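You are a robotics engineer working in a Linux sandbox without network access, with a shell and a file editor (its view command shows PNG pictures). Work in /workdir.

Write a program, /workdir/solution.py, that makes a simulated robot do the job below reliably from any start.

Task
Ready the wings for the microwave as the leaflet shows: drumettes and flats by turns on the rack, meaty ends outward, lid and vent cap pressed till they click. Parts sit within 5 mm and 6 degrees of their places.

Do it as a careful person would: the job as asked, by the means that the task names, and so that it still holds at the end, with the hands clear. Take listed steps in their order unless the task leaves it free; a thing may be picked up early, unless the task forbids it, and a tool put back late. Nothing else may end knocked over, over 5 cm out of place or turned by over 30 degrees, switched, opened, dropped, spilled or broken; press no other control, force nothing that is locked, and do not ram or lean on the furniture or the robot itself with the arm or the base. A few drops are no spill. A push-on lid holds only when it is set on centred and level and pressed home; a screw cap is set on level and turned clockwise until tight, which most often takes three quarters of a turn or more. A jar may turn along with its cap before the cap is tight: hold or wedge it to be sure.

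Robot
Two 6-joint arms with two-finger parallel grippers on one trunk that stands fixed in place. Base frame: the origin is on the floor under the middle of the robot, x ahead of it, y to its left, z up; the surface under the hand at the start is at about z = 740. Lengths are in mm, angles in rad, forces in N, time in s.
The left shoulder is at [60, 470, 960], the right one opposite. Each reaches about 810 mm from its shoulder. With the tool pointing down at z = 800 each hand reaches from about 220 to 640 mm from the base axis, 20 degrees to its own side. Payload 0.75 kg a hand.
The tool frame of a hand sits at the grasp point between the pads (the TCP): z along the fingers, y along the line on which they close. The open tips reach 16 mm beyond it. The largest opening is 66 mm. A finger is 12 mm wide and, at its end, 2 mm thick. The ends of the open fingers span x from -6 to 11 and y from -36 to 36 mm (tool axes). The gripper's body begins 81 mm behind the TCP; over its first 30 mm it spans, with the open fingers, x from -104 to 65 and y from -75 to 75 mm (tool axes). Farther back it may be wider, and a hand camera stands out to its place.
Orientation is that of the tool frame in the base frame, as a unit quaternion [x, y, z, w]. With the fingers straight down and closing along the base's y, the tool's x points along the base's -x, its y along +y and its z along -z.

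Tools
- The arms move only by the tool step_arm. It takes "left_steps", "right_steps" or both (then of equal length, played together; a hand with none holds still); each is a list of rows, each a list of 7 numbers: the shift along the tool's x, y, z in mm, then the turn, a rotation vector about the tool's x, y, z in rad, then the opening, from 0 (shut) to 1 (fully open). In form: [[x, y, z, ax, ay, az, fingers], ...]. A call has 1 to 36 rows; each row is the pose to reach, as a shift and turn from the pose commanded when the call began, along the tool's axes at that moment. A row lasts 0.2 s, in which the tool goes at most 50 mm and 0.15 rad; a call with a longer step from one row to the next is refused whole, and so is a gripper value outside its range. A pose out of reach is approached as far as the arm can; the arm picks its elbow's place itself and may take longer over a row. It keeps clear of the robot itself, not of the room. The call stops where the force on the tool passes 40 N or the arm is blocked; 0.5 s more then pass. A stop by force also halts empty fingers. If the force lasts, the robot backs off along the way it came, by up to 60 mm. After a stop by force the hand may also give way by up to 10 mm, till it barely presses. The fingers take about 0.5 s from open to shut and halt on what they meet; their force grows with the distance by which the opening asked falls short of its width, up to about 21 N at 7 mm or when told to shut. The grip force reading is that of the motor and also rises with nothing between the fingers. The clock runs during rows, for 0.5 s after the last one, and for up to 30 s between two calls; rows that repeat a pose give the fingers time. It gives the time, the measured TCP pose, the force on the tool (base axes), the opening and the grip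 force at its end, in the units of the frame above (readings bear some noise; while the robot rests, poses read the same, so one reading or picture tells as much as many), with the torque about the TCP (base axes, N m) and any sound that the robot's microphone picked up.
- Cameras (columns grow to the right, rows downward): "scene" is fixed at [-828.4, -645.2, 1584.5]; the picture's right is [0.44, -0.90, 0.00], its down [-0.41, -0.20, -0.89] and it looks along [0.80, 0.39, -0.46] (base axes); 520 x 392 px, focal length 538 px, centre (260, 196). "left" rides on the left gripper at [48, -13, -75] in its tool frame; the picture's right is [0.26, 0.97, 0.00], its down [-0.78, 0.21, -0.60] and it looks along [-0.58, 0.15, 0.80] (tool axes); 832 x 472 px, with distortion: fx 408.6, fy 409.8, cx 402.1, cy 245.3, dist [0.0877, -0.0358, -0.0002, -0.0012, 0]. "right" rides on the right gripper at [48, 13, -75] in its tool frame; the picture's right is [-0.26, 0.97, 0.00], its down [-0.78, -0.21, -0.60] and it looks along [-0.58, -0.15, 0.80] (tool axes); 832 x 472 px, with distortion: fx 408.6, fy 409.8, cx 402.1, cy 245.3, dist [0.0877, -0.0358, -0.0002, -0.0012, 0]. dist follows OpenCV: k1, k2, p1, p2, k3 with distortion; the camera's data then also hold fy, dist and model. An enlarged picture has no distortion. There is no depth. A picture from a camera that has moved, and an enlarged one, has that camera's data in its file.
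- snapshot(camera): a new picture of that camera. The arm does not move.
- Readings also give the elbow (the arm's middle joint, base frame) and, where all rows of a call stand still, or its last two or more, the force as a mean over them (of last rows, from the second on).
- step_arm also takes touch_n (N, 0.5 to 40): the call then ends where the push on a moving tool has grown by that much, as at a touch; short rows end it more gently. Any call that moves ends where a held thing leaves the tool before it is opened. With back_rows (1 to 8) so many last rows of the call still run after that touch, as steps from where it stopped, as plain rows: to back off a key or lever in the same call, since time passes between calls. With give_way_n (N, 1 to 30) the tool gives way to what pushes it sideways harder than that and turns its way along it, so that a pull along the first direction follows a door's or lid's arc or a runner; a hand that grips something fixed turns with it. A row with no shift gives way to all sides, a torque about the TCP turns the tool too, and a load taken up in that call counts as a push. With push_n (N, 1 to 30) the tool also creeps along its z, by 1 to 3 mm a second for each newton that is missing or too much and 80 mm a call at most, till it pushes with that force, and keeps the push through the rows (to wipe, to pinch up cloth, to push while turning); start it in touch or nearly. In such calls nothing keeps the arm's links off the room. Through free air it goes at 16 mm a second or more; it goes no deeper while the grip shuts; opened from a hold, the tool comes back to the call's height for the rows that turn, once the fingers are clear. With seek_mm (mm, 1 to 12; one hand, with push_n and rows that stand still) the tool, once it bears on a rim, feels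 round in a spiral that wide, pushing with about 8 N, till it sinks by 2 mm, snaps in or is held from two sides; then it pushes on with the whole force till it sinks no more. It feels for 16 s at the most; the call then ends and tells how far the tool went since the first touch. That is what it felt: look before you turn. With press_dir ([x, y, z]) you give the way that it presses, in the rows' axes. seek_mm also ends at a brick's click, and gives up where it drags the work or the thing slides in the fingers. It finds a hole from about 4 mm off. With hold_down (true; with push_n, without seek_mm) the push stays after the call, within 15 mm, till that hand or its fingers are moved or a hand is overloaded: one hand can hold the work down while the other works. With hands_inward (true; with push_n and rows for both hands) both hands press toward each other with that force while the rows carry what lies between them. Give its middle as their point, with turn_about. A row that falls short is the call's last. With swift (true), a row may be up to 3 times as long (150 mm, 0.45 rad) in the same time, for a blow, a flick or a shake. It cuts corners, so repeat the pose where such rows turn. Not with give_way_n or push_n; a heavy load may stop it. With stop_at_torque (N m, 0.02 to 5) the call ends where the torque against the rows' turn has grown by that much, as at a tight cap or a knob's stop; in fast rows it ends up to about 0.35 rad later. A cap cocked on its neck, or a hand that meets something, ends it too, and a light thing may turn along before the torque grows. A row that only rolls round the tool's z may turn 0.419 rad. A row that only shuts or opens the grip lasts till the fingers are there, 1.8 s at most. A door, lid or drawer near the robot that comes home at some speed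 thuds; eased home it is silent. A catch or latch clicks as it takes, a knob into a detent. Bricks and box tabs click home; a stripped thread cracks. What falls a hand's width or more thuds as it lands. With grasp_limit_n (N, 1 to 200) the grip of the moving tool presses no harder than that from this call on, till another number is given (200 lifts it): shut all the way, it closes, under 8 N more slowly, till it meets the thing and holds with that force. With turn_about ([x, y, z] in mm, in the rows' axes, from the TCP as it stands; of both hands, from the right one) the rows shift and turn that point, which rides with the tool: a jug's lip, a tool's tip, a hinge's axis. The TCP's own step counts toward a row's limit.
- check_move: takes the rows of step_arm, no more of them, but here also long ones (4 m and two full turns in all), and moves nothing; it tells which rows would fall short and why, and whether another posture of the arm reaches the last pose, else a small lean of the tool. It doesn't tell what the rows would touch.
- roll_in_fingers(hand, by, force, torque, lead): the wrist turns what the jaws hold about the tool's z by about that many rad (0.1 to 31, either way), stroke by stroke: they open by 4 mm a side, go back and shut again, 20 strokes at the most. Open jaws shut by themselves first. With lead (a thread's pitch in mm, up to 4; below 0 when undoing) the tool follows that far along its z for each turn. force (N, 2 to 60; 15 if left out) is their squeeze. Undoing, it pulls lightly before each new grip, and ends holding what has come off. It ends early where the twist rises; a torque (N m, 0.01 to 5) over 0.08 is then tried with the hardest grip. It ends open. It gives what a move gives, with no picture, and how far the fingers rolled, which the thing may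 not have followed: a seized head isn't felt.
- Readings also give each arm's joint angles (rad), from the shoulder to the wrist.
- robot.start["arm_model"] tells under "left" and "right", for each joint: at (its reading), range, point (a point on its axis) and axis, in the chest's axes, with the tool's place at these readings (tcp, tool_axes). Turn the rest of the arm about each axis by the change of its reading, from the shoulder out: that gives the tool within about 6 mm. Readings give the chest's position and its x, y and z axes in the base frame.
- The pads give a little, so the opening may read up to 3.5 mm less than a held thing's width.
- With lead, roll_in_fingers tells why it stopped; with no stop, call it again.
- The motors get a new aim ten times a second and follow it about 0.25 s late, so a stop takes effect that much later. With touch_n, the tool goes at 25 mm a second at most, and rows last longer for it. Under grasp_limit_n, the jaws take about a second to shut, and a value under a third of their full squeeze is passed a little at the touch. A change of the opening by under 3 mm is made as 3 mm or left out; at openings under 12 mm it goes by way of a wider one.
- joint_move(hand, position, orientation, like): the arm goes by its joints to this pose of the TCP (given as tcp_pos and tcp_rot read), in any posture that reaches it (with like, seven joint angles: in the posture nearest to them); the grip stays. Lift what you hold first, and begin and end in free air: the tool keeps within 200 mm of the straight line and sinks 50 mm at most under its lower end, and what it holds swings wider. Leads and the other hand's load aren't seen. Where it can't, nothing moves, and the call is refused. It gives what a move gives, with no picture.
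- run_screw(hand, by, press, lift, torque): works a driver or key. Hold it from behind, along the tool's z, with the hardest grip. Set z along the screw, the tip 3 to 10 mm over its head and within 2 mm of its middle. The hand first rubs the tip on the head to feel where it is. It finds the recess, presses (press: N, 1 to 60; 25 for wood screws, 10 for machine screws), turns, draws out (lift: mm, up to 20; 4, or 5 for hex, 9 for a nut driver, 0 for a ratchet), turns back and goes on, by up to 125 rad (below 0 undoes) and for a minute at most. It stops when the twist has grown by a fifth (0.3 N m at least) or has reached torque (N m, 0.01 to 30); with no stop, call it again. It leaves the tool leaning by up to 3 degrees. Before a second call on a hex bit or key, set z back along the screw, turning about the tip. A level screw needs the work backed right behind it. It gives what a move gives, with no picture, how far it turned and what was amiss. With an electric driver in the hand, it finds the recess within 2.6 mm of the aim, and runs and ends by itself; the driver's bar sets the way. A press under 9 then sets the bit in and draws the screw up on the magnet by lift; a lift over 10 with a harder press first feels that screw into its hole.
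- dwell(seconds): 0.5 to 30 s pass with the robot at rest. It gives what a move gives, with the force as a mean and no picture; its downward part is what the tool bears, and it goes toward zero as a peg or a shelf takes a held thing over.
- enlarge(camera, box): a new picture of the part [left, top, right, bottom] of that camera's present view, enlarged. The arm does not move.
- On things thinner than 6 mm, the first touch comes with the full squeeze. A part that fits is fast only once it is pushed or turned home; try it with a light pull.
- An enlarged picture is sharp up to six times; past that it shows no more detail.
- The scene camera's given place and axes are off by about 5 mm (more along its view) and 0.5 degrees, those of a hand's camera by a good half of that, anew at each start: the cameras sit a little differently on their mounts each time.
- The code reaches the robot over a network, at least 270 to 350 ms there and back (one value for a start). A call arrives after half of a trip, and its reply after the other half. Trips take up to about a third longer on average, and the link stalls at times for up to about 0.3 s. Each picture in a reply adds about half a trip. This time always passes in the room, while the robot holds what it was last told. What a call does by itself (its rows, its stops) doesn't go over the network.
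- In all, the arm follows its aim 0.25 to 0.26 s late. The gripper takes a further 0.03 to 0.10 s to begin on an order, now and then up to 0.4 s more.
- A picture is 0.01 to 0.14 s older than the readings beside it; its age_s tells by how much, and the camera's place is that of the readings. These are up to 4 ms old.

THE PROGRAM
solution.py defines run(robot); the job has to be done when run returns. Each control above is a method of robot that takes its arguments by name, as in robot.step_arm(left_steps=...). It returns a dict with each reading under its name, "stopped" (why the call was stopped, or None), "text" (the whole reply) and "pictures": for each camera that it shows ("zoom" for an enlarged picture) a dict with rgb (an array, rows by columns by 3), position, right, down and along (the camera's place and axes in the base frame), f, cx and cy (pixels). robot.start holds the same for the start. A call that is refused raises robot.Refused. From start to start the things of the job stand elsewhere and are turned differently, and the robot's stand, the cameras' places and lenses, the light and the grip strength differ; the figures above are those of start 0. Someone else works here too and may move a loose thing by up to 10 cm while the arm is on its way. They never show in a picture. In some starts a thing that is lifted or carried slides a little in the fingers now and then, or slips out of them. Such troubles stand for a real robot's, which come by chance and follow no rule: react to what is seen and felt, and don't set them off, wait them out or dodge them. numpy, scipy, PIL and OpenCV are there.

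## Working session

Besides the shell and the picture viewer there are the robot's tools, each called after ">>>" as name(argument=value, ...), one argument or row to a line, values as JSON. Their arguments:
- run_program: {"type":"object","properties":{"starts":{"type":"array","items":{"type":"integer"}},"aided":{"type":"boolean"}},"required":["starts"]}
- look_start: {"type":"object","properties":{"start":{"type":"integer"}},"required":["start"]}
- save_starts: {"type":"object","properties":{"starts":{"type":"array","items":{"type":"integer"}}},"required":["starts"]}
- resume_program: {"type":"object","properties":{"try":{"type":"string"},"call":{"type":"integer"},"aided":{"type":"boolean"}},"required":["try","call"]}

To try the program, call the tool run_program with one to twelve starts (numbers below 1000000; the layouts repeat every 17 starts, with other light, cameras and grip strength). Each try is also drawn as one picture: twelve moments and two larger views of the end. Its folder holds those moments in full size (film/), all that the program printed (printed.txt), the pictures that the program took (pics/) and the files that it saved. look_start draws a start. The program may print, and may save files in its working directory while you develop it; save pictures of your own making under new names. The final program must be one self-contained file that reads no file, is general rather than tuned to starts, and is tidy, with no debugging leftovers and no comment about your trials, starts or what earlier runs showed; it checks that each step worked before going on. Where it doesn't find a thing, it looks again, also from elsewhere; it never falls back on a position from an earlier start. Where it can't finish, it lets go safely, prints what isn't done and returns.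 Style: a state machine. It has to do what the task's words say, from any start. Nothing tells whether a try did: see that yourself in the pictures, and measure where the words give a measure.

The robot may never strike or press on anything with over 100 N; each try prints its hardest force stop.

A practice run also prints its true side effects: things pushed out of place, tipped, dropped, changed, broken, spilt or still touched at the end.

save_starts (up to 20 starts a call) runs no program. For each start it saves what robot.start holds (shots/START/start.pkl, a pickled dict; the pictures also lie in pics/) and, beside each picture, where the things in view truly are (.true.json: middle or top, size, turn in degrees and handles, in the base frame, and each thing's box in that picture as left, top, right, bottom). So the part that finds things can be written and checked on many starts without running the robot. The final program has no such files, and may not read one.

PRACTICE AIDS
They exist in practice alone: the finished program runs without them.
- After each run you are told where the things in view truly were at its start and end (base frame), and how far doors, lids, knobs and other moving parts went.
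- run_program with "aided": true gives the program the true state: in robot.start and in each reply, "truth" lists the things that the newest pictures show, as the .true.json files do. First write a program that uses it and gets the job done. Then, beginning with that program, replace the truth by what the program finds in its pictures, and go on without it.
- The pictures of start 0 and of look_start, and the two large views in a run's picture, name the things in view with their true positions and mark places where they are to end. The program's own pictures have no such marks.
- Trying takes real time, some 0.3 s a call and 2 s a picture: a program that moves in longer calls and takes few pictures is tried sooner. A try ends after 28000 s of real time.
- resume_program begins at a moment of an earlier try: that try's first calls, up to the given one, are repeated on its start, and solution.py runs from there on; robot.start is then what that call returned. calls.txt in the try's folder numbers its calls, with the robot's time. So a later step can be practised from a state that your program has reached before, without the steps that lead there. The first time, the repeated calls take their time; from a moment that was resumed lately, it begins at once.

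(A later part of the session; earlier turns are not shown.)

```bash
cd /workdir; cat src/d_parts.py src/e_wings.py src/f_calibration.py
```

```text
# ---------------------------------------------------------------- the parts

def rack_ribs(offset=0.0):
    """Points along the rack's slats and rails, shifted across them by offset half widths, and that direction."""
    bay, slat, side = options(range(8), range(7), (-12, 0, 12))
    out = heading_vector(bay * np.pi / 4)
    slats = out * (52 + 9 * slat + 1.5 * offset)[:, None] + np.cross([0, 0, 1], out) * side[:, None] + [0, 0, 3.2]
    bay, radius, side = options(range(8), range(63, 100, 7), (-21.65, 21.65))
    sideways = heading_vector((bay + 2) * np.pi / 4)
    rails = heading_vector(bay * np.pi / 4) * radius[:, None] + sideways * (side + 0.9 * offset)[:, None] + [0, 0, 11]
    return np.vstack([slats, rails]), np.vstack([out, sideways])


def rack_pattern(view, pose, hidden):
    pixels = [view.project(carry(pose, rack_ribs(offset)[0])) for offset in (0, -3, 3)]
    rib, before, after = (view.sample("grey", p) for p in pixels)
    return (np.clip(rib - np.maximum(before, after), -2, 4) * view.shows(pixels[0], hidden)).sum()


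def cap_pattern(view, pose, hidden):
    pixels = view.project(carry(pose, circle(12.3, 17, 8)))
    return (np.maximum(0, 50 - view.sample("red", pixels)) * view.shows(pixels, hidden)).sum()


def dish_edges(eye):
    return [ring_edge(eye, 123, 30, (-1, -0.12), green=1), ring_edge(eye, 120, 30, (-0.12, 1), grey=1)]


def rack_outline(eye):
    return [ring_edge(eye, 112, 3, FAR, grey=1), ring_edge(eye, 112, 0, NEAR, grey=1)]


def rack_edges(eye):
    ribs = [(*rack_ribs(side), -side) for side in (-1, 1)]
    return rack_outline(eye) + [Edge(points, np.cross([0, 0, 1], out), out, {"grey": sign})
                                for points, out, sign in ribs]


def pot_edges(eye):
    return [ring_edge(eye, 23, 48, light=-1), ring_edge(eye, 19.7, 48, light=1)]


def lid_edges(eye):
    return [ring_edge(eye, 26.3, 8.8, FAR, greenness=-1), ring_edge(eye, 26.5, 0, NEAR, green=-1, greenness=-0.3)]


def cap_outline(eye):
    return [ring_edge(eye, 22.7, 15, FAR, redness=-1), ring_edge(eye, 22.8, 0, NEAR, redness=-1)]


def cap_edges(eye):
    out = np.tile(circle(1, 0, 6), (8, 1))
    holes = np.repeat(circle(12.1, 17, 8), 6, axis=0) + 2.4 * out
    return cap_outline(eye) + [Edge(holes, np.cross([0, 0, 1], out), out, {"redness": 1})]


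def cover_edges(eye):
    rims = [ring_edge(eye, radius, z, stretch, greenness=1, light=-1)
            for radius, z, stretch in ((129.5, 0, NEAR), (129.3, 11.2, FAR), (107, 66, FAR))]
    return rims + [ring_edge(eye, 18.9, 94.4, FAR, light=-1), ring_edge(eye, 18.9, 69, NEAR, light=-1),
                   wall_edge(eye, 18.9, 69, 94, light=-1), ring_edge(eye, 11.9, 94.4, NEAR, light=1)]


@dataclass(eq=False)
class Part:
    """A kind of thing: how it looks, how it is held and where it belongs. Its origin is the middle of its foot."""
    name: str
    radius: float
    height: float
    edges: object  # gives the edges that show from an eye
    stencil: tuple = ()  # rings in which it shows a colour: (colour, weight, inner radius, outer radius, height)
    seated_stencil: tuple = ()  # the same on the platter, where that differs
    outline: object = None  # the edges that do not depend on how it is turned, where these are not all
    pattern: object = None  # tells how well its eightfold pattern lies on a picture
    roughness: float = 0.25
    handle: float = 0.0  # where along its x it is held
    width: float = 0.0  # across the handle
    squeeze: float = 200.0  # the most that the fingers may press on it, in N
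    tips: float = 0.0  # height of the fingertips that hold it
    lean: float = 0.0  # the most that the hand may tilt on it
    seat: float = TABLE  # height of its foot in the finished platter
    entry: float = 0.0  # how far above the seat it enters what takes it
    roll: float = 0.0  # how far it has rolled over about its x
    solid: tuple = ()  # the rings (radius, height) that bound what is opaque of it, where that is not all

    def hull(self, pose):
        rings = self.solid or ((self.radius, 0), (self.radius, self.height))
        return carry(pose, np.vstack([circle(*ring) for ring in rings]))


DISH = Part("dish", 123, 30, dish_edges,
            (("mint", -1, 0, 112, 30), ("white", 1, 100, 118, 30), ("mint", 2, 130, 146, 30)),
            handle=98, tips=21, lean=25 * DEG)
RACK = Part("rack", 112, 24, rack_edges, (("black", 1, 0, 104, 3), ("black", -1, 118, 130, 3)),
            (("mint", -1, 0, 112, 25), ("black", 1, 30, 104, 3), ("white", 1, 116, 122, 25), ("mint", 2, 130, 146, 25)),
            rack_outline, rack_pattern, width=54, tips=8, lean=43 * DEG, seat=TABLE + 5, entry=25)
POT = Part("pot", 23, 48, pot_edges, (("sauce", 2, 0, 12, 38), ("white", 1, 20, 24, 48), ("sauce", -1, 27, 40, 38)),
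           width=46, tips=28, lean=30 * DEG, seat=TABLE + 9, entry=20)
LID = Part("lid", 26.5, 23, lid_edges, (("lime", 1, 0, 24, 10), ("lime", -1, 32, 42, 10)),
           width=18, tips=11.5, lean=25 * DEG, seat=TABLE + 50, entry=7, solid=((26.5, 0), (26.5, 9), (9, 23)))
COVER = Part("cover", 130, 94, cover_edges,
             (("mint", -2, 120, 127, 5), ("mint", 1, 134, 146, 5), ("mint", 1, 30, 105, 5), ("mint", -1, 11, 18, 94)),
             (("mint", -1, 0, 127, 5), ("mint", 1, 134, 146, 5), ("white", 1, 12, 18, 94)),
             width=38, tips=74, lean=35 * DEG, seat=TABLE + 22, entry=8, solid=((19, 69), (19, 94)))
CAP = Part("cap", 23, 17, cap_edges, (("scarlet", 1, 0, 21, 16), ("scarlet", -1, 32, 42, 16)), (),
           cap_outline, cap_pattern, width=46, tips=3, lean=25 * DEG, seat=TABLE + 105, entry=11)


def plan_grid(centre, half, step):
    xs, ys = (c + np.arange(-half, half + 1, step) for c in centre[:2])
    return np.stack([*np.meshgrid(xs, ys, indexing="ij"), np.zeros((len(xs), len(ys)))], axis=-1)


def plan_view(view, cue, grid, z):
    """A cue as seen from straight above at height z; zero where the picture does not show it."""
    pixels = view.project(grid + [0, 0, z])
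    return view.sample(cue, pixels) * view.shows(pixels)


def spot(view, stencil, centre, span, foot):
    """The best few poses within span of the centre at which the picture's colours match a stencil."""
    outer = max(ring[3] for ring in stencil)
    step = 4.0 if outer > 80 else 2.5
    grid = plan_grid(centre, span + outer, step)
    radii = norm(plan_grid((0, 0), step * (outer // step), step), axis=-1)
    score = 0
    for colour, weight, low, high, z in stencil:
        kernel = ((radii >= low) & (radii <= high)).astype(np.float32)
        score += weight * cv2.filter2D(plan_view(view, colour, grid, foot + z), -1, kernel / kernel.sum(),
                                       borderType=cv2.BORDER_CONSTANT)
    score /= sum(abs(ring[1]) for ring in stencil)
    score[norm(grid[..., :2] - centre[:2], axis=-1) > span] = -1
    for _ in range(3):
        best = np.unravel_index(np.argmax(score), score.shape)
        if score[best] < 0.25:
            return
        yield level(*grid[best][:2], foot)
        score[norm(grid - grid[best], axis=-1) < 0.6 * outer] = -1


def see_through(view, pose):
    """Whether the table shows within a large round thing, as it does through the cover but not through the dish."""
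    pixels = view.project(carry(pose, np.vstack([circle(radius, 10) for radius in (45, 65, 85, 105)])))
    shown = view.shows(pixels)
    return (view.sample("mint", pixels)[shown] > 0).sum() > 0.3 * shown.sum()


def set_down(view, part, pose, foot):
    """The level pose at a known height that lies on the same line of sight as a fitted one."""
    ray = view.eye - pose[:3, 3] - [0, 0, part.height / 2]
    return level(*pose[:3, 3] + ray * (foot - pose[2, 3]) / ray[2], yaw_of(pose))


def fit_part(view, part, guess, spread, hidden=None):
    """Fit a part from a guess that is some millimetres off."""
    pixels_per_mm = view.focal[0] / norm(guess[:3, 3] - view.eye)
    grain = max(1.0, part.roughness * pixels_per_mm / 1.2)
    wide = np.clip(2.0 * max(spread[:3]) * pixels_per_mm, 5, 22)
    pose = fit_edges(view, part.outline or part.edges, guess, guess, spread, (wide, wide / 2, 3 * grain),
                     hidden, grain).pose
    starts = [(pose, guess)]
    if part.pattern:
        turns = [level(0, 0, 0, yaw) for yaw in np.arange(-22.5, 22.5, 0.75) * DEG]
        scores = np.array([part.pattern(view, pose @ trial, hidden) for trial in turns])
        best = turns[np.argmax(sum(np.roll(scores, k) * (5 - abs(k)) for k in range(-4, 5)))]
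        starts += [(pose @ best, guess @ best), (guess, guess)]
    return max((fit_edges(view, part.edges, *start, spread, grain * np.array([2.5, 2, 2]), hidden, grain)
                for start in starts), key=lambda fit: fit.share)


# ---------------------------------------------------------------- the wings' shapes

def wing_mesh(table):
    """Each line is a cross-section: its x, the height of its middle, and its radius in sixteen directions."""
    rows = np.array(table.split(), float).reshape(-1, 18)
    spokes = np.roll(circle(1, 0, 16), 1, axis=1)
    mesh = np.insert(rows[:, :2], 1, 0, axis=1)[:, None] + rows[:, 2:, None] * spokes
    return np.maximum(mesh, [-np.inf, -np.inf, 0])


# The meaty end of a wing lies at -x; its origin is in the middle of its flat underside.
DRUMETTE_MESH = wing_mesh("""
    -36.5 14.0  2.0  1.0  1.0  1.0  1.0  1.0  1.0  1.3  2.2  4.1  7.1  9.9 11.0  9.0  6.6  3.9
    -35.3 14.2  6.3  4.6  3.6  3.3  3.4  3.9  4.5  5.2  6.3  7.6  9.4 11.4 13.0 11.7 10.6  8.8
    -32.7 14.7  9.3  8.5  8.1  7.7  7.7  8.2  8.3  9.3 11.1 13.3 13.7 13.9 15.0 15.3 13.3 11.0
    -29.0 15.4 14.0 14.9 14.3 12.5 12.5 14.1 13.0 12.3 13.3 15.7 15.8 15.9 17.3 18.3 17.2 14.6
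    -24.0 16.3 16.2 15.3 14.4 13.4 13.5 15.1 15.2 13.9 14.4 16.6 17.2 17.9 19.0 19.8 19.6 18.4
    -18.0 16.7 16.8 16.3 16.5 16.9 18.0 17.3 17.3 15.9 14.9 15.9 17.7 18.4 19.2 20.0 20.2 19.3
    -12.0 15.8 15.4 16.3 17.1 17.5 18.9 18.6 17.9 16.7 17.1 17.8 17.1 16.9 18.4 19.3 18.3 16.8
     -6.0 14.9 14.4 15.7 15.7 15.6 17.1 16.3 16.4 14.7 14.7 16.3 16.1 15.8 17.2 18.3 17.1 15.1
      0.0 14.0 11.8 12.5 13.7 13.4 14.7 14.7 14.0 12.3 12.0 12.1 13.2 14.6 15.3 16.0 15.3 12.8
      6.0 12.8  9.8  9.2  9.9 10.8 11.7 11.9 12.0 10.6 10.6 10.8 10.9 10.8 11.5 12.6 11.8 10.3
     12.0 11.6  8.1  8.6  8.6  8.8  8.2  8.5  9.1  8.2  8.1  8.7  9.6 10.7 10.9  9.7 10.2  8.7
     18.0 10.4  6.2  6.5  7.1  7.3  8.0  7.3  7.3  7.4  7.5  8.1  9.2  9.6  9.6  9.2  9.0  7.1
     24.0 10.0  7.3  7.5  8.3  8.5  8.2  7.8  7.6  7.0  7.2  7.6  8.1  7.9  8.4  9.2  8.3  7.5
     29.0 10.0  9.9 10.7 12.3 14.6 13.1 12.8 11.7  9.5  9.4 10.0  9.7  9.8  9.7 10.8 10.5  9.6
     32.6 10.0  9.0  9.6 10.5 12.4 12.3 11.0 10.6  8.9  8.7  9.5  9.6  9.3 10.2 11.1 10.2  9.0
     35.1 10.0  5.7  6.0  6.6  7.6  8.6  8.1  8.1  6.8  6.3  6.8  7.4  8.3  9.3 10.3  8.2  6.3
     36.2 10.0  2.5  2.4  2.7  3.5  4.5  4.8  4.7  3.8  3.5  3.9  5.2  6.8  8.5  8.0  5.4  3.4""")
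FLAT_MESH = wing_mesh("""
    -37.4  9.0  1.0  1.0  1.0  1.0  1.0  1.7  2.9  4.4  5.6  5.3  4.5  4.0  3.6  3.0  2.1  1.3
    -36.0  9.2  3.8  3.4  3.2  3.0  3.0  3.5  4.8  6.9  8.3  8.1  7.8  8.1  7.4  6.6  6.0  4.7
    -33.0  9.9  7.4  6.9  7.0  6.7  6.0  5.8  6.3  7.4  8.9  9.5 10.1 11.0 10.7  9.9  9.8  8.9
    -29.0 10.9 10.7 10.7 10.6 10.4 10.1  9.4  9.1  9.7 11.2 12.4 13.6 13.8 13.4 13.0 12.5 11.1
    -24.0 12.1 13.1 14.1 13.6 12.8 13.0 12.5 11.4 11.3 11.7 14.0 15.6 15.8 15.1 14.1 13.0 12.6
    -18.0 13.2 14.9 15.8 16.3 15.8 16.3 16.4 14.0 13.2 13.7 15.3 16.5 16.6 16.0 15.2 14.4 14.3
    -12.0 13.8 17.1 16.3 16.3 16.8 17.2 17.1 15.1 14.6 15.8 16.0 16.4 16.8 16.8 16.7 16.6 16.8
     -6.0 14.4 16.2 16.9 15.8 15.7 16.0 16.3 15.4 15.1 16.5 16.0 16.7 17.6 17.8 17.6 16.9 16.3
      0.0 15.0 15.7 16.6 17.0 17.2 16.3 15.0 14.7 15.6 16.8 16.3 17.9 18.7 18.8 18.4 17.3 16.6
      6.0 14.7 15.0 15.4 17.1 17.6 16.8 15.4 15.8 16.4 16.2 17.3 18.0 19.0 19.4 19.4 18.6 16.6
     12.0 14.4 15.2 13.8 13.5 14.1 14.4 14.9 14.1 13.9 14.9 16.2 18.2 19.0 19.2 19.1 18.0 16.9
     18.0 14.1 16.1 14.1 13.2 12.4 12.0 11.8 12.0 12.5 14.4 15.6 17.1 17.8 18.0 18.0 17.5 16.5
     24.0 13.3 13.9 13.3 12.3 11.7 11.5 11.8 12.1 12.1 13.7 14.9 15.8 15.9 16.1 16.0 15.3 13.9
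     29.0 12.4 11.8 10.8 10.8 10.8 10.3 10.2 10.7 10.9 12.0 13.5 14.3 13.3 13.9 14.5 14.4 12.3
     32.5 11.7  8.8  7.6  7.3  7.2  6.8  6.7  7.1  7.9  9.2 11.1 11.9 11.8 12.3 12.9 12.4 10.5
     35.0 11.2  5.4  3.7  3.0  2.7  2.7  2.7  2.9  3.6  5.0  7.4  9.7 10.0 10.6 11.5 10.3  7.9
     36.0 11.0  2.1  1.0  1.0  1.0  1.0  1.0  1.0  1.0  2.4  4.9  7.6  8.6  9.8 10.0  7.5  4.5""")

WING = dict(roughness=0.8, squeeze=5, tips=11, seat=TABLE + 9, entry=9)
DRUMETTE = Part("drumette", 37, 34, lambda eye: [body_edge(eye, DRUMETTE_MESH)], handle=-16, width=33, **WING)
FLAT = Part("flat", 37, 31, lambda eye: [body_edge(eye, FLAT_MESH)], handle=-4, width=32, **WING)
GLAZES = {DRUMETTE: "barbecue", FLAT: "honey"}
MESHES = {DRUMETTE: DRUMETTE_MESH, FLAT: FLAT_MESH}
BACK = options(range(-26, 11, 4), (-4, 0, 4), [20]).T  # points on the meat of either kind
PAN_FLOOR = TABLE + 4


def rolled(kind, roll):
    """A wing that has rolled off its flat underside, as a part of its own."""
    mesh = MESHES[kind] @ turn(0, roll).T
    held = mesh[np.argmin(abs(mesh[:, 0, 0] - kind.handle))]
    mesh -= [0, (held[:, 1].min() + held[:, 1].max()) / 2, mesh[..., 2].min()]
    part = replace(kind, edges=lambda eye: [body_edge(eye, mesh)], roll=roll)
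    MESHES[part] = mesh
    return part


LIES = {kind: [kind] + [rolled(kind, roll * DEG) for roll in (90, -90, 180)] for kind in GLAZES}

# The wings' places in the frame of the rack.
BAYS = [level(0, 0, 0, k * np.pi / 4) @ level(71, 0, WING["seat"] - RACK.seat, np.pi) for k in range(8)]

# sure: how much better the wing fits the picture than it would the other way round.
Wing = namedtuple("Wing", "kind lie pose share sure")


def glaze_at(view, kind, pose):
    """How much of the back of a wing at this pose is seen to have the kind's glaze."""
    pixels = view.project(carry(pose, BACK))
    return ((view.sample(GLAZES[kind], pixels) > 0) & view.shows(pixels)).mean()


def seen_empty(view, bay):
    """Whether a bay is in plain view with no wing in it."""
    shown = view.shows(view.project(carry(bay, BACK))).mean()
    return shown > 0.65 and sum(glaze_at(view, kind, bay) for kind in GLAZES) < 0.15


def wing_guesses(view, kind, centre, span, foot):
    """For each patch of the kind's glaze within span of the centre, the two ways in which a wing may lie there."""
    grid = plan_grid(centre, span + 50, 2.0)
    mask = (plan_view(view, GLAZES[kind], grid, foot + 17) > 0).astype(np.uint8)
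    mask = cv2.morphologyEx(mask, cv2.MORPH_OPEN, np.ones((3, 3)))
    count, labels = cv2.connectedComponents(cv2.morphologyEx(mask, cv2.MORPH_CLOSE, np.ones((3, 3))))
    for label in range(1, count):
        points = grid[labels == label][:, :2]
        middle = points.mean(axis=0)
        if 120 < len(points) < 1000 and norm(middle - centre[:2]) < span + 12:
            axis = np.linalg.eigh(np.cov(points.T))[1][:, 1]
            yield [level(*middle, foot, np.arctan2(way[1], way[0])) @ level(-0.6 * kind.handle, 0, 0)
                   for way in (axis, -axis)]


def fit_wing(view, kind, guesses, hidden):
    """The wing that fits at one of two guesses. It is taken to be upright unless another lie fits clearly better."""
    wings = []
    for lie in LIES[kind]:
        rocking = 0.1 if lie.roll else 0.03
        worse, better = sorted((fit_part(view, lie, guess, [6, 6, 1.5, rocking, rocking, 0.25], hidden)
                                for guess in guesses), key=lambda fit: fit.share)
        if better.share > 0.45 and better.count > 25:
            pose = set_down(view, lie, better.pose, guesses[0][2, 3])
            wings.append(Wing(kind, lie, pose, better.share - 0.1 * bool(lie.roll), better.share - worse.share))
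            if wings[-1].share > 0.8:
                break
    return max(wings, key=lambda wing: wing.share, default=None)


def consensus(sightings):
    """One wing for each cluster of sightings: the mean of those that agree with the surest."""
    wings = []
    for wing in sorted(sightings, key=lambda wing: -wing.sure):
        if all(apart(wing.pose, other.pose) > 22 for other in wings):
            steps = [gap(wing.pose, other.pose) for other in sightings if alike(wing.pose, other.pose, 10, 0.3)]
            wings.append(wing._replace(pose=nudged(wing.pose, np.mean(steps, axis=0))))
    return wings


# ---------------------------------------------------------------- calibration

FINGER = np.array([[-3, 0, 16], [8, 0, 16], [8, 3, 16], [-3, 3, 16], [-30, 0, -56], [-5, 0, -56],
                   [26, 19, -41], [-20, 19, -41], [21, 23, -56]])
KNUCKLE = np.array([[17 + 16 * np.cos(a), y, -57 + 16 * np.sin(a)]
                    for a in np.arange(8) * np.pi / 4 for y in (12, 40)])
PALM = options((-104, -50, 10, 65), (-75, -25, 25, 75), [-81]).T
PAD = np.array([2.0, 0, 7])
TIPS = np.array([2.5, 0, 16])


def finger_bodies(opening):
    """Corners of the convex pieces of the two fingers, in the tool's frame."""
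    return [(body + [0, opening / 2, 0]) * [1, side, 1] for body in (FINGER, KNUCKLE) for side in (1, -1)]


class Calibration:
    """Learns how an arm's readings differ from the truth, from pictures of parts that stand level and still.

    The errors: six joint offsets, the camera's seat (shift, turn) and the shoulder's seat (height, two tilts).
    """
    SPREAD = np.r_[np.array([1, 2, 2, 4, 2, 4]) * DEG, [3] * 3, [0.35 * DEG] * 3, 3, [0.6 * DEG] * 2]
    NOISE = np.array([0.4, 0.4, 0.4, 0.1 * DEG, 0.1 * DEG])

    def __init__(self, linkage, mount):
        self.linkage, self.mount = linkage, mount
        self.reset()

    def reset(self):
        self.error = np.zeros(len(self.SPREAD))
        self.doubt = np.diag(self.SPREAD ** 2)
        self.swing = 0.0  # about the waist; it shows only against the other arm
        self.sightings = []

    def base(self, error):
        seat = level(*self.linkage.shoulder)
        return nudged(seat, np.array([0, 0, *error[12:15], self.swing])) @ inv(seat)

    def tool(self, joints):
        """The tool's true pose at these joint readings."""
        return self.base(self.error) @ self.linkage.forward(joints + self.error[:6])

    def joints(self, tool):
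        """The joint readings at which the tool truly has this pose."""
        return self.linkage.inverse(inv(self.base(self.error)) @ tool) - self.error[:6]

    def camera(self, joints, error):
        return self.base(error) @ self.linkage.forward(joints + error[:6]) @ nudged(self.mount, error[6:12])

    def view(self, picture, opening):
        joints = self.linkage.inverse(camera_pose(picture) @ inv(self.mount))
        view = View(picture, self.camera(joints, self.error))
        view.joints, view.tool = joints, self.tool(joints)
        margin = int(6 + 7 * np.sqrt(np.diag(self.doubt)[6:9].max()))
        for body in finger_bodies(opening):
            view.hide(carry(view.tool, body), margin)
        return view

    def learn(self, view, fit, stay, foot):
        """Add a sighting and solve anew. Sightings with the same stay show one part at one place."""
        weight = np.linalg.cholesky(inv(fit.covariance[:5, :5] + np.diag(self.NOISE ** 2))).T
        self.sightings.append((view.joints, inv(view.pose) @ fit.pose, weight, foot, stay))
        joints, seen, weights, feet = (np.array(column) for column in list(zip(*self.sightings))[:4])
        stays = sorted({s[4] for s in self.sightings})
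        member = np.array([[s[4] == stay for stay in stays] for s in self.sightings], float)
        n = len(self.error)

        def misses(x):
            poses = self.camera(joints, x[:n]) @ seen
            miss = np.column_stack([poses[:, :2, 3] - member @ x[n:].reshape(-1, 2), poses[:, 2, 3] - feet,
                                    -poses[:, 1, 2], poses[:, 0, 2]])
            miss = np.einsum("nij,nj->ni", weights, miss)
            size = (miss ** 2).sum(axis=1, keepdims=True) / 12 + 1e-9
            return np.concatenate([(miss * np.sqrt(np.log1p(size) / size)).ravel(), x[:n] / self.SPREAD])

        places = member.T @ (self.camera(joints, self.error) @ seen)[:, :2, 3] / member.sum(axis=0)[:, None]
        solved = least_squares(misses, np.concatenate([self.error, places.ravel()]), x_scale="jac", ftol=1e-5)
        self.error = solved.x[:n]
        self.doubt = inv(solved.jac.T @ solved.jac)[:n, :n]
        return self.camera(view.joints, self.error) @ seen[-1]
```

```bash
cd /workdir; cat src/g_arm.py src/h_bench.py
```

```text
# ---------------------------------------------------------------- moving an arm

CLEAR = TABLE + 160  # the height at which an empty hand travels


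class Arm:
    """One arm with its camera. Poses given to it and by it are true ones, as far as its calibration knows."""
    STIFFNESS = np.array([43, 265, 227, 10.4, 37.1, 10.4]) * 1000  # N mm / rad

    def __init__(self, robot, side):
        self.robot, self.side, self.clicks = robot, side, 0
        self.linkage = Linkage(robot.start, side)
        self.take_in(robot.start)
        self.calibration = Calibration(self.linkage, inv(self.reading) @ camera_pose(robot.start["pictures"][side]))
        self.command, self.opening, self.trim = self.reading, FULL_OPENING, np.zeros((2, 6))

    def call(self, control, **arguments):
        try:
            reply = getattr(self.robot, control)(**arguments)
        except self.robot.Refused as refusal:
            raise Setback(f"{control} was refused: {refusal}") from None
        self.clicks += bool(re.search("heard.*(snap|click)", reply["text"]))
        return reply

    def take_in(self, reply):
        self.reply = reply
        rot = Rotation.from_quat(reply[self.side + "_tcp_rot"]).as_matrix()
        self.reading = frame(rot, reply[self.side + "_tcp_pos"])
        self.joints = self.linkage.inverse(self.reading)
        self.width = min(FULL_OPENING, reply[self.side + "_gripper_width"])

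    @property
    def tool(self):
        return self.calibration.tool(self.joints)

    def look(self):
        return self.calibration.view(self.call("snapshot", camera=self.side)["pictures"][self.side], self.width)

    def send(self, commands, **settings):
        """Run commanded poses as the rows of one call."""
        steps = inv(self.command) @ np.array(commands)
        rows = np.column_stack([steps[:, :3, 3], Rotation.from_matrix(steps[:, :3, :3]).as_rotvec(),
                                np.full(len(steps), self.opening / FULL_OPENING)])
        self.take_in(self.call("step_arm", **{self.side + "_steps": rows.round(6).tolist()}, **settings))
        if self.reply["stopped"] or "out of reach" in self.reply["text"]:
            self.command = self.reading
            raise Setback(f"the {self.side} arm stopped: {self.reply['stopped'] or 'out of reach'}")
        self.command = commands[-1]

    def band(self, joints):
        """The least and the most by which a command can lead each resting joint, for its friction and load."""
        lengths = self.linkage.upper, self.linkage.fore, self.linkage.hand
        upper, fore, hand = np.sin(np.cumsum(joints[[1, 2, 4]])) * lengths / 1000
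        low = [-5.5, 7.5 - 82 * (upper + fore), -6 - 33 * fore, -2.5, -2.5 - 35 * hand, -5]
        high = [5.5, -20 * (upper + fore), 5 - 28 * fore, 2.5, 2.5 - 35 * hand, 5]
        return np.sort(np.array([low, high]) / 1000 + self.trim, axis=0)

    def at_ease(self):
        """The joint commands that keep the arm where it is, pressing on nothing."""
        return self.joints + self.band(self.joints).mean(axis=0)

    def get_in_step(self):
        """In free air, give the arm an absolute command, so that later rows start from a known one."""
        command = self.linkage.forward(self.at_ease())
        self.take_in(self.call("joint_move", hand=self.side, position=command[:3, 3].tolist(),
                               orientation=Rotation.from_matrix(command[:3, :3]).as_quat().tolist(),
                               like=self.reply[self.side + "_joint angles"]))
        self.command = command

    def response(self, command, joints):
        """Where friction and gravity leave the joints under a command."""
        least, most = self.linkage.inverse(command) - self.band(joints)[::-1]
        return np.clip(joints, least, most)

    def move(self, goal, speed=30.0):
        """Go to a pose, easing in and out, each joint led past its friction; speed is in mm a row."""
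        at, last = self.joints, self.calibration.joints(goal)
        probe = self.linkage.forward(self.linkage.way(at, last, np.linspace(0, 1, 13)))
        strides = gap(probe[:-1], probe[1:])
        rows = 12 * 1.5 * max(norm(strides[:, :3], axis=1).max() / speed, norm(strides[:, 3:], axis=1).max() / 0.11)
        t = np.linspace(0, 1, int(rows) + 3)[1:]
        self.trim[:] = 0
        lead, aims = self.linkage.inverse(self.command) - at, []
        for joints in self.linkage.way(at, last, t * t * (3 - 2 * t)):
            lead = np.clip(lead + 4 * (joints - at), *self.band(joints))
            aims.append(joints + lead)
            at = joints
        for some in np.array_split(aims, 1 + len(aims) // 36):
            self.send(self.linkage.forward(some))

    def shift(self, goal, point=(0, 0, 0), stride=4.0):
        """Bring a point of the tool to a place by rows without a turn, which the arm follows most finely."""
        command, joints, commands = self.command.copy(), self.joints, []
        start = carry(self.tool, point)
        for place in np.linspace(start, goal, min(31, int(norm(goal - start) / stride) + 3))[1:]:
            for _ in range(12):
                command[:3, 3] += place - carry(self.calibration.tool(self.response(command, joints)), point)
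            joints = self.response(command, joints)
            commands.append(command.copy())
        self.send(commands + [command] * 5)
        upper_edge = self.linkage.inverse(command) > self.at_ease()
        self.trim = np.clip(self.trim + 0.7 * (joints - self.joints) * [~upper_edge, upper_edge], -0.007, 0.007)

    def settle(self, goal, point=(0, 0, 0)):
        """Shift till the point is where it should be."""
        for _ in range(4):
            if norm((carry(self.tool, point) - goal) * [1, 1, 0.6]) < 0.8:
                return
            self.shift(goal, point)

    def press(self, forces):
        """Push straight down, harder and harder, till a click is heard; then ease off."""
        levers = (self.linkage.forward(self.joints + 1e-3 * np.eye(6))[:, 2, 3] - self.reading[2, 3]) / 1e-3
        rest, clicks, play = self.at_ease(), self.clicks, np.ptp(self.band(self.joints), axis=0) / 2

        def ramp(aim):
            self.send(self.linkage.forward(np.linspace(self.linkage.inverse(self.command), aim, 6)[[1, 2, 3, 4, 5, 5]]))

        for force in forces:
            give = -force * levers / self.STIFFNESS
            ramp(rest + give + np.clip(give, -play, play))
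            if self.clicks > clicks:
                break
        ramp(self.at_ease())

    def grip(self, opening, force=200):
        """Open or shut the fingers, and wait till they have come to rest."""
        self.opening = opening
        for _ in range(4):
            before = self.width
            self.send([self.command] * 3, grasp_limit_n=force)
            if min(abs(self.width - opening) / 6, abs(self.width - before)) < 0.5:
                return

    def bearing(self, point):
        return np.arctan2(*(np.asarray(point)[:2] - self.linkage.shoulder[:2])[::-1])

    def strain(self, poses):
        return self.linkage.strain(self.calibration.joints(poses))

    def aloft(self, pose, height):
        """The pose raised to a height if it is lower, and drawn in toward the shoulder till it is in reach."""
        pose = raised(pose, max(0, height - pose[2, 3]))
        while self.calibration.joints(pose)[2] < self.linkage.LOW[2]:
            pose = level(*-4 * heading_vector(self.bearing(pose[:3, 3]))) @ pose
        return pose

    def travel(self, goal, height=CLEAR, speed=42.0):
        """Rise to a height if need be, cross over, and come down to the goal."""
        if self.tool[2, 3] < height - 5:
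            self.move(self.aloft(self.tool, height))
        if self.opening and self.tool[2, 3] > CLEAR - 20:
            self.get_in_step()
        self.move(self.aloft(goal, height), speed)
        if goal[2, 3] < height:
            self.move(goal, speed / 2)

    def vantages(self, target, distance, heading, tilt, roll=0.0):
        """Tool poses from which the camera has the target above the fingertips, and the strain of each."""
        rot = hand_rotation(self.bearing(target) + heading, tilt, roll)
        sight = carry(self.calibration.mount, np.multiply.outer(distance, [0, -0.2, 0.98]))
        poses = frame(rot, target - np.einsum("...ij,...j->...i", rot, sight))
        x, z = poses[:, 0, 3], poses[:, 2, 3]
        return poses, np.where((z > CLEAR - 10) & (x > 200) & (x < 660), self.strain(poses), np.inf)


# ---------------------------------------------------------------- looking for things

class Bench:
    """What is known of the things on the table, and how the arms look at them."""
    SEARCH = ((520, 220), (330, 220), (330, 470), (560, 470), (330, -30), (560, -30))

    def __init__(self, robot):
        self.arms = self.left, self.right = Arm(robot, "left"), Arm(robot, "right")
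        self.places = {}  # the last known pose of each part
        self.platter = [DISH]  # the parts that are together
        self.astray = set()  # parts that may lie tilted, or on top of something
        self.hold = None
        self.stays, self.new_stay = {}, itertools.count()

    def other(self, arm):
        return self.right if arm is self.left else self.left

    def nearest_arm(self, pose):
        return min(self.arms, key=lambda arm: norm(arm.linkage.shoulder - pose[:3, 3]))

    def park(self, arm):
        goal = frame(hand_rotation(0.0), arm.linkage.shoulder + [280, 0, 30])
        if apart(arm.tool, goal) > 40 or arm.tool[2, 3] < CLEAR:
            arm.travel(goal)

    def use(self, arm):
        """The arm, with the other one out of its way unless that holds something."""
        if not self.hold:
            self.park(self.other(arm))
        return arm

    def views(self, arm, target, distance, count=3, tilt=-0.15):
        """Views of a place, the first from as near the wished pose as can be reached, the others from elsewhere."""
        distances, headings, tilts = options(distance * np.array([1, 1.15, 1.3, 1.5, 1.8]),
                                             np.arange(-2.7, 2.71, 0.3), np.arange(-0.5, 0.71, 0.1))
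        poses, cost = arm.vantages(np.array(target, float), distances, headings, tilts)
        cost += 3 * (distances / distance - 1) + 0.2 * headings ** 2 + 3 * (tilts - tilt) ** 2
        if self.hold:
            cost[(apart(poses, self.hold.arm.tool) < 260) | (abs(headings) > 1.3)] = np.inf
        for _ in range(count):
            best = np.argmin(cost)
            if np.isfinite(cost[best]):
                self.use(arm).travel(poses[best])
                yield arm.look()
                cost[abs(headings - headings[best]) < 0.7] = np.inf

    def sweep(self, arm):
        """Views all over an arm's side of the table, each with its middle."""
        for x, y in self.SEARCH:
            middle = np.array([x, y * np.sign(arm.linkage.shoulder[1]), TABLE])
            for view in self.views(arm, middle, 450, 1):
                yield view, middle

    def screen(self, view, part, pose):
        """Mask of what hides a part that stands at this pose."""
        hidden = view.hidden.copy()
        axis = level(*(self.places[RACK] if part in MESHES else pose)[:2, 3], 0)
        if part in (DISH, RACK):
            hidden |= view.patches(GLAZES.values(), 6)
        if part is RACK and part in self.platter:
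            hidden |= 1 - view.outline(carry(axis, circle(117, TABLE + DISH.height)))
        for top in self.platter if part in self.platter or part in MESHES else ():
            if top.seat + top.height > part.seat + part.height + 5:
                hidden |= view.outline(top.hull(raised(axis, top.seat)), 5)
        return hidden

    def sight(self, arm, view, part, near, span):
        """The part's pose, if the view shows it within span of a place."""
        seated, known = part in self.platter, self.places.get(part)
        foot = part.seat if seated else TABLE
        doubt = 8 if len(arm.calibration.sightings) < 4 else 1
        spread = [5 + doubt, 5 + doubt, 1.5 * doubt, 0.008 * doubt, 0.008 * doubt, 0.05]
        if part in self.astray:
            foot, spread = known[2, 3], [8, 8, 12, 0.2, 0.2, 0.05]
        stencil = part.seated_stencil if seated and part.seated_stencil else part.stencil
        for guess in itertools.chain([] if known is None else [known], spot(view, stencil, near, span, foot)):
            if part in (DISH, COVER) and part not in self.astray:
                if see_through(view, guess) != (part is COVER and not seated):
                    continue
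            fit = fit_part(view, part, guess, spread, self.screen(view, part, guess))
            if fit.share > 0.55 and fit.count > 15 and np.trace(fit.covariance[:2, :2]) < (1.5 * spread[2]) ** 2:
                pose = fit.pose
                if part not in self.astray:
                    if fit.share > 0.78 if part is DISH else part is RACK or not seated:
                        pose = self.learn(arm, view, part, fit, foot, 4 + 4 * doubt)
                    pose = set_down(view, part, pose, foot)
                eighths = 0 if known is None else round((yaw_of(known) - yaw_of(pose)) / (np.pi / 4))
                self.places[part] = pose @ level(0, 0, 0, eighths * np.pi / 4)
                return self.places[part]
        return None

    def learn(self, arm, view, part, fit, foot, unmoved):
        """Calibrate on a part that stands level at a known height; gives its corrected pose."""
        stay, before = self.stays.get((arm, part), (None, None))
        if stay is None or apart(fit.pose, before) > unmoved:
            stay = next(self.new_stay)
        self.stays[arm, part] = stay, arm.calibration.learn(view, fit, stay, foot)
        return self.stays[arm, part][1]

    def sight_platter(self, arm, view, span=130, guides=(COVER, RACK, DISH)):
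        """Note where the platter stands, by the first of the guides that the view shows."""
        before = dict(self.places)
        for part in guides:
            if part in self.platter and self.sight(arm, view, part, before[part][:3, 3], span) is not None:
                moved = level(*(self.places[part] - before[part])[:2, 3], 0)
                self.places.update({other: moved @ before[other] for other in self.platter if other is not part})
                if self.hold and apart(self.hold.origin, before[DISH]) < DISH.radius:
                    self.hold = self.hold._replace(origin=moved @ self.hold.origin)
                return True
        return False

    def spy(self, arm, view, part, near, span):
        """Whether the view shows a loose part, or the platter that holds it."""
        if part in self.platter and part in self.places:
            return self.sight_platter(arm, view, span)
        return self.sight(arm, view, part, near, span) is not None

    def leads(self, part, arms):
        """Places worth a close look: where the part was last seen, then where a search shows it."""
        if part in self.places:
            yield self.places[part]
        for arm in arms:
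            for view, middle in self.sweep(arm):
                if self.spy(arm, view, part, middle, 330):
                    yield self.places[part]

    def find(self, part, arm=None):
        """Find a part and look at it closely; gives the view that shows it."""
        for place in self.leads(part, (arm, self.other(arm)) if arm else (self.right, self.left)):
            looker = arm or self.nearest_arm(place)
            for view in self.views(looker, place[:3, 3] + [0, 0, part.height / 2], 200 + part.radius, 2):
                if self.spy(looker, view, part, place[:3, 3], 140):
                    return view
        raise Setback(f"the {part.name} is not to be seen")

    def align(self):
        """Swing the two arms' frames about their waists till they agree where the dish stands."""
        seen = []
        for arm in (self.right, self.left, self.right):
            self.find(DISH, arm)
            seen.append(self.places[DISH][:3, 3])
        if norm(seen[2] - seen[0]) > 6:
            raise Setback("the dish has moved")
        left, right = (np.cross([0, 0, 1], seen[2] - arm.linkage.shoulder) for arm in self.arms)
        swings = np.linalg.solve(np.array([left, -right]).T[:2], (seen[2] - seen[1])[:2])
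        seers = {part: self.right if part in self.platter else self.nearest_arm(pose)
                 for part, pose in self.places.items()}
        for arm, swing in zip(self.arms, swings):
            arm.calibration.swing += swing
            change = level(*arm.linkage.shoulder, swing) @ level(*-arm.linkage.shoulder)
            self.places.update({part: change @ self.places[part] for part in seers if seers[part] is arm})
        self.stays.clear()

    def calibrate(self, arm, part, count=8):
        """Look at a large part from postures that differ as much as they can."""
        self.find(part, arm)
        choices = options((250, 320, 390), np.arange(-1.5, 1.51, 0.25), np.arange(-0.4, 0.51, 0.15), (-0.35, 0, 0.35))
        tried = [arm.joints]
        while len(arm.calibration.sightings) <= count:
            if len(tried) > 2 * count:
                arm.calibration.reset()
                del self.places[part]
                raise Setback(f"the {part.name} is too hard to see")
            near = self.places[part][:3, 3]
            poses, strain = arm.vantages(near, *choices)
            poses = poses[strain < 1.2]
            novelty = norm((arm.calibration.joints(poses)[:, None] - tried) * [2, 1, 1, 1, 1, 0.7], axis=-1)
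            arm.travel(poses[np.argmax(novelty.min(axis=1))])
            tried.append(arm.joints)
            self.sight(arm, arm.look(), part, near, 140)

    def wings_in(self, view, centre, span, expected=()):
        """The wings that a view shows within span of a place; expected: poses at which some may lie."""
        likely = [(kind, [pose, pose @ level(0, 0, 0, np.pi)])
                  for pose in expected for kind in GLAZES if glaze_at(view, kind, pose) > 0.45]
        others = [(kind, guesses) for kind in GLAZES for guesses in wing_guesses(view, kind, centre, span, PAN_FLOOR)]
        wings = []
        for kind, guesses in likely + others:
            if all(apart(guesses[0], wing.pose) > 22 for wing in wings):
                guesses = [raised(pose, self.floor_under(view, pose) - pose[2, 3]) for pose in guesses]
                wings += filter(None, [fit_wing(view, kind, guesses, self.screen(view, kind, guesses[0]))])
        return wings

    def floor_under(self, view, pose):
        """The height of what a wing lies on: the rack, the table or the pan."""
        if apart(pose, self.places[DISH]) < DISH.radius:
            return WING["seat"]
        around = view.project(carry(level(*pose[:2, 3], TABLE), circle(48, 0)))
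        return TABLE if (view.sample("mint", around) > 0).mean() > 0.6 else PAN_FLOOR

    def clearance(self, views, grid):
        """For each point of a plan grid, how far the nearest thing other than the platter or the table's edge is."""
        bare = np.zeros(grid.shape[:2], bool)
        for view in views:
            pixels = view.project(grid + [0, 0, TABLE])
            behind_dish = view.shows(pixels, 1 - view.outline(DISH.hull(self.places[DISH]), 6))
            bare |= behind_dish | (plan_view(view, "mint", grid, TABLE) > -0.5) & view.shows(pixels)
        bare = cv2.morphologyEx(bare.astype(np.uint8), cv2.MORPH_CLOSE, np.ones((3, 3)))
        for part, pose in self.places.items():
            if part not in self.platter:
                bare[norm(grid[..., :2] - pose[:2, 3], axis=-1) < part.radius + 8] = 0
        return distance_transform_edt(np.pad(bare, 1))[1:-1, 1:-1] * norm(grid[0, 1] - grid[0, 0])
```

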